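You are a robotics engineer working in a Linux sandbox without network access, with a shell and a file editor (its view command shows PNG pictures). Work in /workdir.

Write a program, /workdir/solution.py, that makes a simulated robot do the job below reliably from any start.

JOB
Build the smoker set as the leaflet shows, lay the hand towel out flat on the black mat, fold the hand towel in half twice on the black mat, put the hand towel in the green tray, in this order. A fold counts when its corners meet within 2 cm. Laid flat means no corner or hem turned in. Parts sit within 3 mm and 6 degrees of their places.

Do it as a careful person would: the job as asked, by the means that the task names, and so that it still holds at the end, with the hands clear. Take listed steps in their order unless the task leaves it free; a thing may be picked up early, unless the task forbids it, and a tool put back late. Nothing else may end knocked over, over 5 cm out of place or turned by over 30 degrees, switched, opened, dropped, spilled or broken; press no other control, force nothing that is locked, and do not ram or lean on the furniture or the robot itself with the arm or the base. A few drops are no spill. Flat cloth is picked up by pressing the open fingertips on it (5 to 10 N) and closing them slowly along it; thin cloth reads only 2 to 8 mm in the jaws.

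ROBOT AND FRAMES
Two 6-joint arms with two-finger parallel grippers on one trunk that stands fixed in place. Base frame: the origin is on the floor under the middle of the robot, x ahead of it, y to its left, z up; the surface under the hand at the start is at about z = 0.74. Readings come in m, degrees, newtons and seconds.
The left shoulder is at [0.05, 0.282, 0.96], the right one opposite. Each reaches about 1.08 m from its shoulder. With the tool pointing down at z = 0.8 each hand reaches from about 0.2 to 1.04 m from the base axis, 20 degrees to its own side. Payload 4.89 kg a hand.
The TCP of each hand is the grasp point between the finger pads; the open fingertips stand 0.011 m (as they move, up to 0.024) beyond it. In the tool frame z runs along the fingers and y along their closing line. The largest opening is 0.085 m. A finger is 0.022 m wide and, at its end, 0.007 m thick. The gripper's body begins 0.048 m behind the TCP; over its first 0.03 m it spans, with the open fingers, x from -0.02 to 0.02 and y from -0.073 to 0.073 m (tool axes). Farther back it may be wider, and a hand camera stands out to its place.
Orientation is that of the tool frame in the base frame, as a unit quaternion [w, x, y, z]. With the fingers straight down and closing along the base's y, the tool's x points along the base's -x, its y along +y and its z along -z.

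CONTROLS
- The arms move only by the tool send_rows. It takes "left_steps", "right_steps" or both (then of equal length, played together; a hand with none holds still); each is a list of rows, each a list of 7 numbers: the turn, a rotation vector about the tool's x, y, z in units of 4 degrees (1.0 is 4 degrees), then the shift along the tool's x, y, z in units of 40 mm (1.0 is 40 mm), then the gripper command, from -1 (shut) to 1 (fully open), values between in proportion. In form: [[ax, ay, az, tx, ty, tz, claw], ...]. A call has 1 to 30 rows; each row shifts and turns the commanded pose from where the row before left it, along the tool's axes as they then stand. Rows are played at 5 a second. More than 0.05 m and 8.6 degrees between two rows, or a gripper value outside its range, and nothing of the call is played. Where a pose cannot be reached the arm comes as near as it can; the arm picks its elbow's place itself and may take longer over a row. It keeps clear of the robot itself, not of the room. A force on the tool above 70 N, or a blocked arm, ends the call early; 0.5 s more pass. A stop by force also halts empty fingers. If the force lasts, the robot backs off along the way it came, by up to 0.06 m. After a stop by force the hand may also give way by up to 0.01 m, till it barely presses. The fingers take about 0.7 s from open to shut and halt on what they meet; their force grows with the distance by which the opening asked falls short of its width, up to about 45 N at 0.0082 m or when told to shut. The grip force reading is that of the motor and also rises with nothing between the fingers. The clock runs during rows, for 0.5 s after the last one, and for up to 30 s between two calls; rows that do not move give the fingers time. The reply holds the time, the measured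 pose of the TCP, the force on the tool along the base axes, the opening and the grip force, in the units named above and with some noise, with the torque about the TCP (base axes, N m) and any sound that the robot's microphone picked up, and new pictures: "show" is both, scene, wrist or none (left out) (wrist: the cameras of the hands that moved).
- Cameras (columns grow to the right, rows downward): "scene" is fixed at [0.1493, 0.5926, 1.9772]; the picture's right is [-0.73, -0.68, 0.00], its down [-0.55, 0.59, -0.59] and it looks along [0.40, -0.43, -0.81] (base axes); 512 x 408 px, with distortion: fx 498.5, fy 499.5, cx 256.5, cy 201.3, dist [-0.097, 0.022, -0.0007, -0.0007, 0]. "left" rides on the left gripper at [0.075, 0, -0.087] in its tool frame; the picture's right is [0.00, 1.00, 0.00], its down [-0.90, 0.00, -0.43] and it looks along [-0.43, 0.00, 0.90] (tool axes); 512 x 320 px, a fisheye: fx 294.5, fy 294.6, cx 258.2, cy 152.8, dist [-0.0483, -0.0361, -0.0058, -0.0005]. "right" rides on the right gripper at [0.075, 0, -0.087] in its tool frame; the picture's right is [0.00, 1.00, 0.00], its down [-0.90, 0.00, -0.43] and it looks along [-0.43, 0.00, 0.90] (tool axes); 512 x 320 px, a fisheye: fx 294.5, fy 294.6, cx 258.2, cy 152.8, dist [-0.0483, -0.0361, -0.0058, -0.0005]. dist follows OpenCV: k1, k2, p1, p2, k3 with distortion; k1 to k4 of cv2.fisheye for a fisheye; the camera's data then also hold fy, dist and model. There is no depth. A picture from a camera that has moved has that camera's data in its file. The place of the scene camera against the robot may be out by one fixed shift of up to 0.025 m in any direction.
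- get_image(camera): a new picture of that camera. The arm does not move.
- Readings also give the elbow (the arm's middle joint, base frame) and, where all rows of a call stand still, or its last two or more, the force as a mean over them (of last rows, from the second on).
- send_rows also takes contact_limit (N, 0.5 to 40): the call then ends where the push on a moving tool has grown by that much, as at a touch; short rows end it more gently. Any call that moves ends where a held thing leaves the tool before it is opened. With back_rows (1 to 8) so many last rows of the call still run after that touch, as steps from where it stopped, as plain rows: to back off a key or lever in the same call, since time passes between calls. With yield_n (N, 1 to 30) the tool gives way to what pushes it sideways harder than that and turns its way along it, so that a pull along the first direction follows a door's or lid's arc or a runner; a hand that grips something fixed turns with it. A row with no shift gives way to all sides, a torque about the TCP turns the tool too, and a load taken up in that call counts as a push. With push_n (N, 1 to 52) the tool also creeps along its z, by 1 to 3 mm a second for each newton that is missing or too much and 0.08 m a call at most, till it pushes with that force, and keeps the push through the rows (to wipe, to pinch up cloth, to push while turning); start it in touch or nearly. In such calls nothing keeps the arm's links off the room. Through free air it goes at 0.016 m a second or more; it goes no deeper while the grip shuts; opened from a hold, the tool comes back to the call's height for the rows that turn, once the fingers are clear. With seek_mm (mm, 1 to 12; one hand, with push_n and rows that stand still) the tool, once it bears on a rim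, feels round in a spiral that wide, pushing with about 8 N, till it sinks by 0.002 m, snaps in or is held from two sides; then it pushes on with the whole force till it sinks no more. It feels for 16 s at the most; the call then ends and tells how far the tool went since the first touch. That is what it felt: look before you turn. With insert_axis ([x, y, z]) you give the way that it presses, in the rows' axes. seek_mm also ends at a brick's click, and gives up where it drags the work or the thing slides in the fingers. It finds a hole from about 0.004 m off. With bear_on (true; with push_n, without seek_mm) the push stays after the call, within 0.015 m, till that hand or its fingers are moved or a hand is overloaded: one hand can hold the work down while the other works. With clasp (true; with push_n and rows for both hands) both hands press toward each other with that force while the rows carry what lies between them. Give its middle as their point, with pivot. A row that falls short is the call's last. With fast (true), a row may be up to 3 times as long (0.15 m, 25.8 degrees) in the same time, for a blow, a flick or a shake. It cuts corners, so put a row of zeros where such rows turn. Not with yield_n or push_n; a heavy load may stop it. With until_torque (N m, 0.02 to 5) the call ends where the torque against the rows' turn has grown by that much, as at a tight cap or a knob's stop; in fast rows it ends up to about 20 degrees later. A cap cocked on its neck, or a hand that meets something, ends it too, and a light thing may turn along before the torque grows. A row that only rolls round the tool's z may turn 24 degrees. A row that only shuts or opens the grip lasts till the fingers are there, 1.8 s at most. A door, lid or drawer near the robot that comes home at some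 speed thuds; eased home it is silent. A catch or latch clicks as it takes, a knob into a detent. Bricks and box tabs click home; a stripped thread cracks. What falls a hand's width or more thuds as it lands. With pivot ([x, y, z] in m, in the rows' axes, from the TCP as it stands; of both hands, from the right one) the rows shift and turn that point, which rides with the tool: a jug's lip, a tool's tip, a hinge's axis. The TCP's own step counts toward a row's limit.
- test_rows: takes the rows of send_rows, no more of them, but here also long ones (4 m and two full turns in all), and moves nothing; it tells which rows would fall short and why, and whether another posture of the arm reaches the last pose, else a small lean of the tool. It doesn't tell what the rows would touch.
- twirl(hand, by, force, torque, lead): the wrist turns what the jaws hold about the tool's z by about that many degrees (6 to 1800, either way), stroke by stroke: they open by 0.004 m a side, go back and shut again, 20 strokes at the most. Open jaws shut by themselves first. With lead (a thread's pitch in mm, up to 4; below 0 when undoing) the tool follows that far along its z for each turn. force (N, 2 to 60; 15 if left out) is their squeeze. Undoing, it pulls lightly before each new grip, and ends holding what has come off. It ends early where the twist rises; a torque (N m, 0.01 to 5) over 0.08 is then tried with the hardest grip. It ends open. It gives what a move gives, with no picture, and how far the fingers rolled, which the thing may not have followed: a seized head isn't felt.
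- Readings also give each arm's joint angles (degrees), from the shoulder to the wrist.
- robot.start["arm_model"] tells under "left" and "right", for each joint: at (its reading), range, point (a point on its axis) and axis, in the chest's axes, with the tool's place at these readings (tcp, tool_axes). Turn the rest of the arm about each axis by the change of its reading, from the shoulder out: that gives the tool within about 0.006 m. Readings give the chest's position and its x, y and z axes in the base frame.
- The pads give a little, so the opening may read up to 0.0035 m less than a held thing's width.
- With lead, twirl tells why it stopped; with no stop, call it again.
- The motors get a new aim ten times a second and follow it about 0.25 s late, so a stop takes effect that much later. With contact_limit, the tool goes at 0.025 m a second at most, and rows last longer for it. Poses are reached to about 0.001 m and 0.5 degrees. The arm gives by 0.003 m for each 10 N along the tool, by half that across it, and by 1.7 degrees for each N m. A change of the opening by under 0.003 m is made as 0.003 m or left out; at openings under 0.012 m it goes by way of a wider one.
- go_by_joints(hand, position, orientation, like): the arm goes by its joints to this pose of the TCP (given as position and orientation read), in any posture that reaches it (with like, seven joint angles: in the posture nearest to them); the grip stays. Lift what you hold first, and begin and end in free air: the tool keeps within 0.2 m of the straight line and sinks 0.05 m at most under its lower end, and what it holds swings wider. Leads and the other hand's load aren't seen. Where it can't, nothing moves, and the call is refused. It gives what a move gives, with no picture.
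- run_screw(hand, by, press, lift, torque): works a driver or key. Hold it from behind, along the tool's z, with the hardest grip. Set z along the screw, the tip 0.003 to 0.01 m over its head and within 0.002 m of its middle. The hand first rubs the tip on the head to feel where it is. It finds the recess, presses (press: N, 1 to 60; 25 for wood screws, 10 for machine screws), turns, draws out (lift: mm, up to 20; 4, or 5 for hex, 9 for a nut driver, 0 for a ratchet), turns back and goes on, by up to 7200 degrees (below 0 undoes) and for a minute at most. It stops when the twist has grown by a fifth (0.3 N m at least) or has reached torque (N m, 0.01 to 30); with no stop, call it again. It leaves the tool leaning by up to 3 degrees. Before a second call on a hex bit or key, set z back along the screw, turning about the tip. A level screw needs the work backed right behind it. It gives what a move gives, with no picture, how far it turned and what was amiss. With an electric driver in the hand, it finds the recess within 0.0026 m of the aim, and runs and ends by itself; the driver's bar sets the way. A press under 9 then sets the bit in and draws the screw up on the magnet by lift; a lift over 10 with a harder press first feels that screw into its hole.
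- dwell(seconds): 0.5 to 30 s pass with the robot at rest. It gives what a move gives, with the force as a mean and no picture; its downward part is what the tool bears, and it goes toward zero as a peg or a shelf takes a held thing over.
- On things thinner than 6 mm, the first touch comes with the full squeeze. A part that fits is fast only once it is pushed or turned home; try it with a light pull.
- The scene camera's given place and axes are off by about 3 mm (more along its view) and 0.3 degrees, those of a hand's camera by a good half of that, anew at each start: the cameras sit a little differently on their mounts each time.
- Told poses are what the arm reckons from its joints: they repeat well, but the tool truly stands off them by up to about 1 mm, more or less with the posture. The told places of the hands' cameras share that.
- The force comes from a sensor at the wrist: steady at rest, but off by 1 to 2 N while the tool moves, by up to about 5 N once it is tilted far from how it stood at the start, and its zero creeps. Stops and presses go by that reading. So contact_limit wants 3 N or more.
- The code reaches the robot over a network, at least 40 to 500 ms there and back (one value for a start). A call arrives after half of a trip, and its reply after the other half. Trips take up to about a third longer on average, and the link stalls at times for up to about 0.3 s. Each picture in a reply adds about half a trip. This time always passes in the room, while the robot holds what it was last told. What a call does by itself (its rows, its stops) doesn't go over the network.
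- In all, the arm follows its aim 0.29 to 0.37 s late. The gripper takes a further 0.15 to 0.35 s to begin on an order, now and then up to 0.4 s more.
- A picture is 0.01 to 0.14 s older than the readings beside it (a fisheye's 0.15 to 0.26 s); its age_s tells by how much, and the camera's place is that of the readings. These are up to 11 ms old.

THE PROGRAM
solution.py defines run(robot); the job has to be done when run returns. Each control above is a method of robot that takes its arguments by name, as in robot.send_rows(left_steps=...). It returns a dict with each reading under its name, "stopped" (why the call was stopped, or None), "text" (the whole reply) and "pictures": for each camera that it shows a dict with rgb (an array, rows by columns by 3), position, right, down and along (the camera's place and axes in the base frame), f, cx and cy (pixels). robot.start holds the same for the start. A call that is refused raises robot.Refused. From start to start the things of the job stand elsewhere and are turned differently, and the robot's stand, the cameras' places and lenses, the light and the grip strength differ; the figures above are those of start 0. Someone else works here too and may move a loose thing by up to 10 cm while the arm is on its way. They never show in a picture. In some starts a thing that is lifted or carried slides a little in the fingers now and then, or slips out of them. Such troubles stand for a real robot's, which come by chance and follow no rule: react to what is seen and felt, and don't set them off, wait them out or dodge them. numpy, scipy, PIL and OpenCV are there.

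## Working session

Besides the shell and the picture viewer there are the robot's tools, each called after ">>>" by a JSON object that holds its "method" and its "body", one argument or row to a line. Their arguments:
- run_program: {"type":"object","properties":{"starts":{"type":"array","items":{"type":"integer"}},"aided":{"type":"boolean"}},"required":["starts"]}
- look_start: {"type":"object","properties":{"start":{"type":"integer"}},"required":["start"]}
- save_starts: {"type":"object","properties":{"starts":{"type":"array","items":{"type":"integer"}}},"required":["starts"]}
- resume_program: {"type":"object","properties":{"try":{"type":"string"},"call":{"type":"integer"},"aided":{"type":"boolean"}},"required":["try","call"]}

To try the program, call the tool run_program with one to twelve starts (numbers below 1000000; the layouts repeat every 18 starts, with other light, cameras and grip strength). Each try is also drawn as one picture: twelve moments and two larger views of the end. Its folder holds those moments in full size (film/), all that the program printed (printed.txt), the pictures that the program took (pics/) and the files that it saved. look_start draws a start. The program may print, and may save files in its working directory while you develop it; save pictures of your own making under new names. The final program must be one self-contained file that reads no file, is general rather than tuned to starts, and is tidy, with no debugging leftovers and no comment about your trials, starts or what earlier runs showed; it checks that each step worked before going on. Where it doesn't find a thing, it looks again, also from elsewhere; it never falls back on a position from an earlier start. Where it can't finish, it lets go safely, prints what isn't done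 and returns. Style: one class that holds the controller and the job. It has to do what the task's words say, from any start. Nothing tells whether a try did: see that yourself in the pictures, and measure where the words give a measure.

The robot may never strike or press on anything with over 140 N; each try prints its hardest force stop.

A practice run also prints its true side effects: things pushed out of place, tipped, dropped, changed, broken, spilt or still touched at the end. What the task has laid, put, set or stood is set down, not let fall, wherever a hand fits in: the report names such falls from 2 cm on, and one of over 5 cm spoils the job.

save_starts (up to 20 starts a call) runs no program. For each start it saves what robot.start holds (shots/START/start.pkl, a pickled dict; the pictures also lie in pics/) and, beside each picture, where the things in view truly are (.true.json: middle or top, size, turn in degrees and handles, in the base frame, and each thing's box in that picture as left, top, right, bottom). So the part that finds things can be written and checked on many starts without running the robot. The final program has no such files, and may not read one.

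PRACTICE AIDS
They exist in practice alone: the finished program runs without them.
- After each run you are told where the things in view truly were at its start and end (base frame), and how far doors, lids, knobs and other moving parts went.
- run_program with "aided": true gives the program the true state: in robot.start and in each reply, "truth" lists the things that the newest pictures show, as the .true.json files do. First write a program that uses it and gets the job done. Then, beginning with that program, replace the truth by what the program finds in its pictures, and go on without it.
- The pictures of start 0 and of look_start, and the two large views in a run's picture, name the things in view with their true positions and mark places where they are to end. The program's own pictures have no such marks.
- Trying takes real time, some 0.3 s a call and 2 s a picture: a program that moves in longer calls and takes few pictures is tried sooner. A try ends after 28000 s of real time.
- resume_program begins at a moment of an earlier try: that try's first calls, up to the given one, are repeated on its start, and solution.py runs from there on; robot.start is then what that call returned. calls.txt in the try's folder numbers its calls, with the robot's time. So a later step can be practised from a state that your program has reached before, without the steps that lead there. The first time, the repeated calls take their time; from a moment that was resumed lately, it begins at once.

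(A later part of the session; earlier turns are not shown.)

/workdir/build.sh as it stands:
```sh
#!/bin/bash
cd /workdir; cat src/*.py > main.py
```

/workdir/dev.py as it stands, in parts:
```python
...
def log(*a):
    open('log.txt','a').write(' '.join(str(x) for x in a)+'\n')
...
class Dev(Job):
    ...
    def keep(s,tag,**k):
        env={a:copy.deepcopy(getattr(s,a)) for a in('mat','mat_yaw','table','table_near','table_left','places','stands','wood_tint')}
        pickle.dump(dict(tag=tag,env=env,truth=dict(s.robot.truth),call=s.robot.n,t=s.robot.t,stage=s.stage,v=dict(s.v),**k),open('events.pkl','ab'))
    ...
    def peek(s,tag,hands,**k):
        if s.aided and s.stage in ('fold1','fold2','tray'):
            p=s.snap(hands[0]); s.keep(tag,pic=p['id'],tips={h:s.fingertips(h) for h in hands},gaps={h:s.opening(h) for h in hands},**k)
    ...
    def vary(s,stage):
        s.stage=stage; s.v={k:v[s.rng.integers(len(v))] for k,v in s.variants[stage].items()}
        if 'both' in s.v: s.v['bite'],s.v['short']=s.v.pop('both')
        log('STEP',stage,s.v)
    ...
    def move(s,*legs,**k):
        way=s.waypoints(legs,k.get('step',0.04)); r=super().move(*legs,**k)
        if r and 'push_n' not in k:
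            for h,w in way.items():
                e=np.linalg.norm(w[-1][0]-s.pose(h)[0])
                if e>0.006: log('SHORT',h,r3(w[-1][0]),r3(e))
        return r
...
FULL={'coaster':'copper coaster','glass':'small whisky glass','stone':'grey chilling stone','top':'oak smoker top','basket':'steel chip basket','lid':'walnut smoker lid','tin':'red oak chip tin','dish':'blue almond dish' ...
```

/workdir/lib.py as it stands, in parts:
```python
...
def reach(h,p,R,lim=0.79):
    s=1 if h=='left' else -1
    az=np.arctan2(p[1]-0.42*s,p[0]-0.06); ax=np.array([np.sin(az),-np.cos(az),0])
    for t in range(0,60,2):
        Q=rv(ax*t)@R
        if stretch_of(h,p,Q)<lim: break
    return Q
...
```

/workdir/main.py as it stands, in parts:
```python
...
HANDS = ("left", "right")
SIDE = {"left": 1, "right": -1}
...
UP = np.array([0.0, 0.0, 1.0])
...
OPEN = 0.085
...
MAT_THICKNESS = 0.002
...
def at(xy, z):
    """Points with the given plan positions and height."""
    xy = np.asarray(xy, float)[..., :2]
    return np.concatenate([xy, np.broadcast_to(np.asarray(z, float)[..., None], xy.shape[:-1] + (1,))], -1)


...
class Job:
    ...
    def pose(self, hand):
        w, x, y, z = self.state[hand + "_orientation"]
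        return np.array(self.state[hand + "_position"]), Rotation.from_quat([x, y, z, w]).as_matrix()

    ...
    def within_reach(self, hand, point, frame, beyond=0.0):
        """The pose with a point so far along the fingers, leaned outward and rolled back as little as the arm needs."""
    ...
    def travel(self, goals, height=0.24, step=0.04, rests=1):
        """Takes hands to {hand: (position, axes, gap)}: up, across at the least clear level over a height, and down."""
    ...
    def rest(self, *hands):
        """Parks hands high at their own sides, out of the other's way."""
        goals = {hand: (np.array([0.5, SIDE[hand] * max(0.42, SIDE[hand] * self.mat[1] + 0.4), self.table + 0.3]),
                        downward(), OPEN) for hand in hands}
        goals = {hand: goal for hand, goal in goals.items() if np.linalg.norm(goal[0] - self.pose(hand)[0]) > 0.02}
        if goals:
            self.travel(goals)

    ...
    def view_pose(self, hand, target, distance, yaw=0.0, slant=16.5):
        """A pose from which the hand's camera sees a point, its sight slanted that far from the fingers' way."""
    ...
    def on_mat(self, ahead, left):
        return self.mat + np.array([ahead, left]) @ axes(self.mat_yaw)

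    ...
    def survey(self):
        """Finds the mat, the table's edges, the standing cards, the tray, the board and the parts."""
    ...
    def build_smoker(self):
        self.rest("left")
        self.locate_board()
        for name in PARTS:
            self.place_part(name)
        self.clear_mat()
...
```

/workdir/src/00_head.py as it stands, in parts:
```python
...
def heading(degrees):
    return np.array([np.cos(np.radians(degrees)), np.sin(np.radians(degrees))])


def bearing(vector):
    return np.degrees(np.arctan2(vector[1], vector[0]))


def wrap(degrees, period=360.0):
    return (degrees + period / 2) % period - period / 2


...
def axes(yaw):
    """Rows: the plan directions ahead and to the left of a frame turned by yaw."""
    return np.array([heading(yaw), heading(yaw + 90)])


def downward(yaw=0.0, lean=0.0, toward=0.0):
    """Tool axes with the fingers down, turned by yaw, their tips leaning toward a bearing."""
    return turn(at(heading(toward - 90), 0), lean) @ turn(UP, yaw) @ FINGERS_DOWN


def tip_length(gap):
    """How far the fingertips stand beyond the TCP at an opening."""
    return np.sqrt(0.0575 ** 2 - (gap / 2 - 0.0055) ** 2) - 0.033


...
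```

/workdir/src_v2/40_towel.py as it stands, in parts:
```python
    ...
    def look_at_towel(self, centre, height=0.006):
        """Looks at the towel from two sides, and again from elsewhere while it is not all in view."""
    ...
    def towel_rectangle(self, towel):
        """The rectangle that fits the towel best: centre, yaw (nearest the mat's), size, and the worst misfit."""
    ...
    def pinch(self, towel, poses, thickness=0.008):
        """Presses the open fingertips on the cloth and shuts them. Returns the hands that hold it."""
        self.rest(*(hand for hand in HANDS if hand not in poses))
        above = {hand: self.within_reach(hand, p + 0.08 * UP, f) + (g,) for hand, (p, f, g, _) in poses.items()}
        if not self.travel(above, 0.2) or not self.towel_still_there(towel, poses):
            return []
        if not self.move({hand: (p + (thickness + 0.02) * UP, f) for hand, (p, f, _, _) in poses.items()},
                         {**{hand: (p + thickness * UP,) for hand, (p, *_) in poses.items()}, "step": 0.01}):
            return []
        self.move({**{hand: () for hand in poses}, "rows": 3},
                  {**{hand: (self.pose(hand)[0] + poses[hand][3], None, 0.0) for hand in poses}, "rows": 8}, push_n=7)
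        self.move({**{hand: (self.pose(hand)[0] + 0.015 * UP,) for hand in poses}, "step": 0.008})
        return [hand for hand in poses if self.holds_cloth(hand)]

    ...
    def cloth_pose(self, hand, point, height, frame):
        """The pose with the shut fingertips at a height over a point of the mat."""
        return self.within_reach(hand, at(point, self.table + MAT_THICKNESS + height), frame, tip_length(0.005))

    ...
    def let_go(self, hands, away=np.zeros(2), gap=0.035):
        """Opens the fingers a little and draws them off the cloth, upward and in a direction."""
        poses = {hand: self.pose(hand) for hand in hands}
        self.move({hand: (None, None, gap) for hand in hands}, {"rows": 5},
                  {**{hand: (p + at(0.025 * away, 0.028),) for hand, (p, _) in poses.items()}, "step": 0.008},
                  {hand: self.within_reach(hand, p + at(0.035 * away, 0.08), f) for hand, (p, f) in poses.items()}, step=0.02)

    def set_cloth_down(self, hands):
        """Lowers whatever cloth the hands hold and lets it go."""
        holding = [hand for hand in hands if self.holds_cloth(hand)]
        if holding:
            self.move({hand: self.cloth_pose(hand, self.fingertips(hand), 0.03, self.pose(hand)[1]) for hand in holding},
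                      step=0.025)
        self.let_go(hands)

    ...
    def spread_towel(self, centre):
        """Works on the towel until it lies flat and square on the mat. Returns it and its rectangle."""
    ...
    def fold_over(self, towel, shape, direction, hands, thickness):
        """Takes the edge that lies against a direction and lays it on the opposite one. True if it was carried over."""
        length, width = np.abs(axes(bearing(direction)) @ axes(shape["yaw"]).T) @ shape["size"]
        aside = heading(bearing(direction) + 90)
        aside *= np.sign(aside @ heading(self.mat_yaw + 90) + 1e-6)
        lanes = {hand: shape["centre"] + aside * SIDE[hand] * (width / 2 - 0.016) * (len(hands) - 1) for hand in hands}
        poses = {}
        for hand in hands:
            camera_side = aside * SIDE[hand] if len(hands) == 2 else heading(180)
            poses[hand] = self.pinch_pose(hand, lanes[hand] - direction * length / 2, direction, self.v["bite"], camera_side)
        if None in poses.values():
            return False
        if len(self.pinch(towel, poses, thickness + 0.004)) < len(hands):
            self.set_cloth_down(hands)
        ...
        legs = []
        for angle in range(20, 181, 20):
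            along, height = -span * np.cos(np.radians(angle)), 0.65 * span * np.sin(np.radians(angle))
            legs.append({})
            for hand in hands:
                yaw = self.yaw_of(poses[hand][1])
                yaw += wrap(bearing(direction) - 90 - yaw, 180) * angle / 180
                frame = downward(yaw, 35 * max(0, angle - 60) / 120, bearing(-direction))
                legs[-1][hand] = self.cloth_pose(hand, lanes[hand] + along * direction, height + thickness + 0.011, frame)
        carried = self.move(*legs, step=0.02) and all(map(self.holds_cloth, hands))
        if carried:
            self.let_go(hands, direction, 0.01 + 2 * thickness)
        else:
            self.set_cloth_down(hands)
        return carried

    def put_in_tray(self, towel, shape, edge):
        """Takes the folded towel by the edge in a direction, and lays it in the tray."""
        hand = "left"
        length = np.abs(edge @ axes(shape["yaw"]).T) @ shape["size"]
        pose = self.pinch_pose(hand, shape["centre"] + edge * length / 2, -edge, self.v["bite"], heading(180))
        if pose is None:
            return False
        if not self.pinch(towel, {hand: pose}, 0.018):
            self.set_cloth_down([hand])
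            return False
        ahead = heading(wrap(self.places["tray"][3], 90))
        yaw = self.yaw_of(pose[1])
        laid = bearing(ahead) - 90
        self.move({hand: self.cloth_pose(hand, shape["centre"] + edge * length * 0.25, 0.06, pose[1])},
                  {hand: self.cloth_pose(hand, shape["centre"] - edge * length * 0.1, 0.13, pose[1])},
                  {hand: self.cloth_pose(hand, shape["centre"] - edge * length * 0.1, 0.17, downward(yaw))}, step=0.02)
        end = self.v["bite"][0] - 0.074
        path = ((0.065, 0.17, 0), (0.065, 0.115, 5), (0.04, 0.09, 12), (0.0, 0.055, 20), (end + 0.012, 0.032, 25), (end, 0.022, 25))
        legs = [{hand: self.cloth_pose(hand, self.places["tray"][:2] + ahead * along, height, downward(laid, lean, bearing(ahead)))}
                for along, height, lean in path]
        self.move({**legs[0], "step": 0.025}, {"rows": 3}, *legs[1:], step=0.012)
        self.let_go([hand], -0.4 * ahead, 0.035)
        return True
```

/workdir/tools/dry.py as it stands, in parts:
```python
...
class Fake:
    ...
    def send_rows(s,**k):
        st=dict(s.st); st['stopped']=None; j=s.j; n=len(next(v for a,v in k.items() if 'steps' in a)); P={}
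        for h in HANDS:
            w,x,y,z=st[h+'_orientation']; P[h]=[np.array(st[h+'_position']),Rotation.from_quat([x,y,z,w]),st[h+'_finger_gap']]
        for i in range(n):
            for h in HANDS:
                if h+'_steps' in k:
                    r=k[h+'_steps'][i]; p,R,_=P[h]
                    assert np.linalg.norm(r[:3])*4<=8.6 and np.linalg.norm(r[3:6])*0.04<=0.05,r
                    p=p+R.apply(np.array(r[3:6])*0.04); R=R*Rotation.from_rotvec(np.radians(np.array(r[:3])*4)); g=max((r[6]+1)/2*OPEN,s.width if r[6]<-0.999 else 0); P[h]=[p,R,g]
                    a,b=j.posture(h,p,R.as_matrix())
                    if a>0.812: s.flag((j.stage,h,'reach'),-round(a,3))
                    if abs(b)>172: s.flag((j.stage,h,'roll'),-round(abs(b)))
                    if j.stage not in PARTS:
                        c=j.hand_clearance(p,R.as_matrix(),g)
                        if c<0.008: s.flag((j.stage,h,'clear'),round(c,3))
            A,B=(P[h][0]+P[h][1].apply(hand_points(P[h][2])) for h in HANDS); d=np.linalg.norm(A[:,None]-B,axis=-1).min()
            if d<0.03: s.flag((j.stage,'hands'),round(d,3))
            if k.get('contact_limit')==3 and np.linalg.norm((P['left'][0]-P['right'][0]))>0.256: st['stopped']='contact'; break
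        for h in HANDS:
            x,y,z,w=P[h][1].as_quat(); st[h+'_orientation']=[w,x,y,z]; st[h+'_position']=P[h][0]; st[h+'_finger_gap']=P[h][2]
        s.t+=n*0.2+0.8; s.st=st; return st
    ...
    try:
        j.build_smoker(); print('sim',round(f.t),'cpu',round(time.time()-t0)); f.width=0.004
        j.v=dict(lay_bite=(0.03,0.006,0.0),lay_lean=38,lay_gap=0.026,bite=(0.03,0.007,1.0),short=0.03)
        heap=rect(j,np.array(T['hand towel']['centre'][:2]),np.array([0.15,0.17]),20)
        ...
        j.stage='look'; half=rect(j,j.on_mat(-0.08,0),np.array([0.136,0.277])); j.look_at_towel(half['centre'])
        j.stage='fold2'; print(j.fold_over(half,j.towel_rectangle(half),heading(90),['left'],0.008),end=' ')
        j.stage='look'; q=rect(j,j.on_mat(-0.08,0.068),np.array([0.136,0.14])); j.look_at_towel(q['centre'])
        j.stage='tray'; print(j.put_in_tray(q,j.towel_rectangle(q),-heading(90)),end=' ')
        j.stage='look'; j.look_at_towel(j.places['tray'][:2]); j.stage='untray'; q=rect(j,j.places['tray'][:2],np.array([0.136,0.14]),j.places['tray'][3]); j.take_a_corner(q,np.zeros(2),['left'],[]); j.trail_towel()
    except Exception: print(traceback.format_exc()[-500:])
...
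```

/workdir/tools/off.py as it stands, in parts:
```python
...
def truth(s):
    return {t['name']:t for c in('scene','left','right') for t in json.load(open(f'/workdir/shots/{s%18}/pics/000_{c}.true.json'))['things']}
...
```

```bash
cd /workdir
python3 - <<'EOF'
def sub(f,a,b):
    s=open(f).read(); assert s.count(a)==1,(f,a,s.count(a)); open(f,'w').write(s.replace(a,b))
T='src/40_towel.py'
sub(T,'''        self.move({**{hand: () for hand in poses}, "rows": 3},
                  {**{hand: (self.pose(hand)[0] + poses[hand][3], None, 0.0) for hand in poses}, "rows": 8}, push_n=7)
''','''        count = int(max(8, *(gap / 0.006 for _, _, gap, _ in poses.values())))
        shutting = [{hand: (self.pose(hand)[0] + part * shift + (tip_length(gap) - tip_length(gap - part * gap)) * frame[:, 2],
                            None, gap - part * gap) for hand, (_, frame, gap, shift) in poses.items()}
                    for part in np.arange(1, count + 1) / count]
        self.move({**{hand: () for hand in poses}, "rows": 3}, *shutting, {"rows": 2}, push_n=7)
''')
sub(T,'''        poses = {hand: self.pose(hand) for hand in hands}
        self.move({hand: (None, None, gap) for hand in hands}, {"rows": 5},
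''','''        poses = {hand: self.pose(hand) for hand in hands}
        poses = {hand: (p + f[:, 1] * np.clip(3 * f[2, 1], -1, 1) * gap / 2, f) for hand, (p, f) in poses.items()}
        self.move({**{hand: (p, None, gap) for hand, (p, _) in poses.items()}, "rows": 4}, {"rows": 3},
''')
sub(T,'''                legs[-1][hand] = self.cloth_pose(hand, lanes[hand] + along * direction, height + thickness + 0.011, frame)''',
'''                point = lanes[hand] + along * direction + aside * self.v["skew"] * angle / 180
                legs[-1][hand] = self.cloth_pose(hand, point, height + thickness + self.v["rest"], frame)''')
sub(T,'self.let_go(hands, direction, 0.01 + 2 * thickness)','self.let_go(hands, direction, self.v["gap"])')
sub(T,'(width / 2 - 0.016) * (len(hands) - 1) for hand in hands}','(width / 2 - self.v["lane"]) * (len(hands) - 1) - heading(shape["yaw"]) * self.v["off"] for hand in hands}')
s=open(T).read(); a=s.index('    def put_in_tray(')
s=s[:a]+'''    def nudge(self, strokes, force):
        """Presses shut fingertips on the top layer and slides it; strokes are {hand: (point, shift, height)}."""
        self.rest(*(hand for hand in HANDS if hand not in strokes))
        poses = {hand: self.cloth_pose(hand, point, height, downward(self.mat_yaw - 90 * SIDE[hand]))
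                 for hand, (point, _, height) in strokes.items()}
        if not self.travel({hand: (p + 0.04 * UP, f, 0.0) for hand, (p, f) in poses.items()}, 0.2):
            return
        self.move({hand: (p + 0.004 * UP,) for hand, (p, _) in poses.items()}, step=0.01)
        self.move({**{hand: () for hand in poses}, "rows": 4},
                  {hand: (self.pose(hand)[0] + at(strokes[hand][1], 0),) for hand in poses}, {"rows": 2}, step=0.003, push_n=force)
        self.move({hand: (self.pose(hand)[0] + 0.05 * UP,) for hand in poses}, step=0.012)

    def take_by_corners(self, towel, corner, inward):
        """Grips the four corners of the folded towel, with the fingers on the mat to either side of them."""
        frame = downward(bearing(inward))
        position = at(corner + self.v["reach"] * inward, self.table + MAT_THICKNESS + tip_length(OPEN))
        return bool(self.pinch(towel, {"left": (position, frame, OPEN, np.zeros(3))}, 0.003))

    def move_folded(self, towel, shape, target, target_yaw, floor):
        """Carries the folded towel by its corners and trails it down along its diagonal."""
        hand, inward = "left", heading(shape["yaw"] - 45)
        corner = shape["centre"] + (shape["size"] / 2 * [-1, 1]) @ axes(shape["yaw"])
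        if not self.take_by_corners(towel, corner, inward):
            self.set_cloth_down([hand])
            return False
        frame = self.pose(hand)[1]
        lifts = [{hand: self.cloth_pose(hand, corner + along * inward, height, frame)}
                 for along, height in ((0.04, 0.06), (0.08, 0.13), (0.13, 0.21))]
        self.move(*lifts, step=0.015)
        way, end = heading(target_yaw - 45), self.v["reach"] - 0.097
        path = ((0.06, 0.21, 1), (0.06, 0.15, 1), (0.025, 0.115, 1), (-0.02, 0.07, 0.7), (end + 0.015, 0.03, 0.3), (end, 0.006, 0))
        legs = [{hand: self.cloth_pose(hand, target + way * along, height + floor,
                                       downward(bearing(way), lean * self.v["pitch"], bearing(-way)))}
                for along, height, lean in path]
        self.move({**legs[0], "step": 0.02}, {"rows": 4}, *legs[1:], step=0.01)
        self.let_go([hand], np.zeros(2), 0.06)
        return True
'''
open(T,'w').write(s)
EOF
./build.sh
cat > solution.py <<'EOF'
import sys; sys.path.insert(0,'/workdir')
from dev import *
def layers(j,two=False):
    """true corners as (bottom-left, top-left, top-right, bottom-right) of fold 1"""
    return np.array(j.robot.truth['hand towel']['own_corners'])[j.order]
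def closeups(j,spots):
    pics=j.look({h:j.view_pose(h,at(p,0.75),0.17,yaw,42) for h,(p,yaw) in spots.items()},0.14); j.keep('close',pics=[p['id'] for p in pics])
def spread2(c): return np.linalg.norm(c[:,None,:2]-c[None,:,:2],axis=-1).max()
def run(robot):
    j=Dev(robot)
    j.variants={'lay':dict(lay_bite=[(0.03,0.006,0.0),(0.04,0.007,1.0)],lay_lean=[35],lay_gap=[0.02,0.035],drag=[True]),
      'fold1':dict(both=[((0.034,0.007,1.0),0.034),((0.042,0.007,1.0),0.042),((0.05,0.007,1.0),0.05)],gap=[0.022,0.045],rest=[0.007],skew=[0.007],lane=[0.02],off=[0]),
      'fold2':dict(both=[((0.042,0.007,1.0),0.042),((0.05,0.007,1.0),0.05)],gap=[0.026,0.05],rest=[0.007],skew=[0],lane=[0],off=[0,0.025]),
      'nudge1':dict(force=[2,4]),'nudge2':dict(force=[2,4]),
      'move':dict(reach=[0.017,0.025],pitch=[0,30]),'tray':dict(reach=[0.017,0.025],pitch=[0,30])}
    try:
        j.survey(); j.keep('survey')
        j.build_smoker(); log('BUILT',j.robot.t)
    except Exception:
        log(traceback.format_exc()); print(traceback.format_exc()[-200:])
    t0=j.robot.t; centre=j.on_mat(-0.07,0.3)
    def look(c,h):
        t=j.look_at_towel(c,h); return t,j.towel_rectangle(t)
    try:
        while j.robot.t<t0+800:
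            towel,shape=j.spread_towel(centre); log('FLAT')
            c=(np.array(j.robot.truth['hand towel']['own_corners'])[:,:2]-shape['centre'])@axes(shape['yaw']).T
            j.order=[int(np.argmax(c@d)) for d in((-1,1),(1,1),(1,-1),(-1,-1))]; j.keep('order',order=j.order)
            j.vary('fold1'); ok=j.fold_over(towel,shape,-heading(shape['yaw']),HANDS,0.004); centre=j.mat
            if not ok: continue
            towel,shape=look(shape['centre']-0.06*heading(shape['yaw']),0.009)
            for k in range(3):
                c=layers(j); A=axes(shape['yaw'])
                if k<2: closeups(j,{'left':(c[0],-35),'right':(c[3],35)})
                err={'left':c[0,:2]+0.007*A[1]-c[1,:2],'right':c[3,:2]+0.007*A[1]-c[2,:2]}
                worst=max(np.linalg.norm(e) for e in err.values())
                if worst<0.006 or worst>0.045 or k==2: break
                j.vary('nudge1'); j.nudge({h:(c[i,:2]+np.array([0.03,-0.03*SIDE[h]])@A,err[h],0.01) for h,i in(('left',1),('right',2))},j.v['force'])
                towel,shape=look(shape['centre'],0.009)
            if worst>0.045: continue
            j.vary('fold2'); ok=j.fold_over(towel,shape,heading(shape['yaw']+90),['left'],0.008)
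            if not ok: continue
            towel,shape=look(shape['centre']+0.06*heading(shape['yaw']+90),0.014)
            if shape['size'].max()>0.168: continue
            c=layers(j); closeups(j,{'left':(c.mean(0),-45)})
            e=c[:3,:2].mean(0)-c[3,:2]
            if 0.006<np.linalg.norm(e)<0.03 and j.rng.random()<0.6:
                j.vary('nudge2'); j.nudge({'left':(c[3,:2]+np.array([0.03,-0.03])@axes(shape['yaw']),e,0.025)},j.v['force']); towel,shape=look(shape['centre'],0.014)
            for k in range(2):
                if spread2(layers(j))>0.04: break
                j.vary('move'); j.move_folded(towel,shape,j.on_mat(-0.03,0.03),j.mat_yaw,0.0); towel,shape=look(j.on_mat(-0.03,0.03),0.014)
            if spread2(layers(j))>0.04: continue
            j.vary('tray'); tray=j.places['tray']
            if j.move_folded(towel,shape,tray[:2],wrap(tray[3],90),0.002):
                centre=tray[:2]; look(centre,0.016); closeups(j,{'left':(layers(j).mean(0),-45)}); j.stage=None
    except Exception:
        log(traceback.format_exc()); print(traceback.format_exc()[-200:])
EOF
sed -i "s/s.stage in ('fold1','fold2','tray')/s.stage in ('fold1','fold2','tray','move')/" dev.py
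python3 - <<'EOF'
s=open('/workdir/tools/dry.py').read()
s=s.replace("bite=(0.03,0.007,1.0),short=0.03)","bite=(0.05,0.007,1.0),short=0.05,gap=0.045,rest=0.007,skew=0.007,lane=0.02,off=0.0,reach=0.025,pitch=30)")
s=s.replace("print(j.put_in_tray(q,j.towel_rectangle(q),-heading(90)),end=' ')","print(j.move_folded(q,j.towel_rectangle(q),j.places['tray'][:2],wrap(j.places['tray'][3],90),0.002),end=' ')")
s=s.replace("        j.stage='fold2';","        j.stage='close'; j.look({h:j.view_pose(h,at(j.on_mat(-0.148,0.138*SIDE[h]),0.75),0.17,-35*SIDE[h],42) for h in HANDS},0.14); j.stage='nudge'; j.nudge({h:(j.on_mat(-0.12,0.11*SIDE[h]),np.array([0.01,0]),0.01) for h in HANDS},3)\n        j.stage='fold2';")
s=s.replace("j.stage='untray';","j.stage='close'; j.look({'left':j.view_pose('left',at(j.places['tray'][:2]+[-0.07,0.07],0.75),0.17,-45,42)},0.14); j.stage='untray';")
s=s.replace("j.build_smoker(); print('sim'","(j.build_smoker() if not os.environ.get('NOPARTS') else [j.places.pop(n) for n in FULL]); print('sim'")
open('/workdir/tools/dry.py','w').write(s)
EOF
cd tools; NOPARTS=1 python3 dry.py 0 1 2 3 5 6 10 12 14 15 16 17 2>&1 | tr '\n' ' ' | cut -c1-3000
```

```text
 == 0 sim 0 cpu 0 True True True sim 222 {('drag', 'left', 'reach'): np.float64(-0.817), ('tray', 'left', 'clear'): np.float64(0.008)}  == 1 sim 0 cpu 0 True True True sim 224 {('tray', 'left', 'clear'): np.float64(0.008)}  == 2 sim 0 cpu 0 True True True sim 219 {('drag', 'left', 'reach'): np.float64(-0.827), ('tray', 'left', 'clear'): np.float64(0.008)}  == 3 sim 0 cpu 0 True True True sim 225 {('trail', 'left', 'clear'): np.float64(0.007), ('tray', 'left', 'clear'): np.float64(0.008)}  == 5 sim 0 cpu 0 True True True sim 223 {('tray', 'left', 'clear'): np.float64(0.008)}  == 6 sim 0 cpu 0 True True True sim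 223 {('tray', 'left', 'clear'): np.float64(0.008)}  == 10 sim 0 cpu 0 True True True sim 222 {('tray', 'left', 'clear'): np.float64(0.008)}  == 12 sim 0 cpu 0 True True True sim 223 {('tray', 'left', 'clear'): np.float64(0.008)}  == 14 sim 0 cpu 0 True True True sim 222 {('tray', 'left', 'clear'): np.float64(0.008)}  == 15 sim 0 cpu 0 True True True sim 218 {('tray', 'left', 'clear'): np.float64(0.008)}  == 16 sim 0 cpu 0 True True True sim 225 {('tray', 'left', 'clear'): np.float64(0.008)}  == 17 sim 0 cpu 0 True True True sim 218 {('drag', 'left', 'reach'): np.float64(-0.818), ('tray', 'left', 'clear'): np.float64(0.008)} 
```

```bash
cd /workdir/tools; sed -i "s|if a>0.812: s.flag((j.stage,h,'reach'),-round(a,3))|if a>0.812: s.flag((j.stage,h,'reach',[f.name for f in traceback.extract_stack()][-3]),-round(float(a),3))|; s|s.flag((j.stage,h,'clear'),round(c,3))|s.flag((j.stage,h,'clear'),round(float(c),3))|; s|if c<0.008|if c<0.006|" dry.py; NOPARTS=1 python3 dry.py 2 2>&1 | tr '\n' ' '
```

```text
 == 2 sim 0 cpu 0 True True True sim 219 {('drag', 'left', 'reach', 'let_go'): -0.827} 
```

```bash
cd /workdir; python3 - <<'EOF'
def sub(f,a,b):
    s=open(f).read(); assert s.count(a)==1,(f,a,s.count(a)); open(f,'w').write(s.replace(a,b))
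sub('src/40_towel.py','''                  {**{hand: (p + at(0.025 * away, 0.028),) for hand, (p, _) in poses.items()}, "step": 0.008},''',
'''                  {**{hand: self.within_reach(hand, p + at(0.025 * away, 0.028), f) for hand, (p, f) in poses.items()}, "step": 0.008},''')
EOF
./build.sh; python3 -c "import solution"
```

```text
(no output)
```

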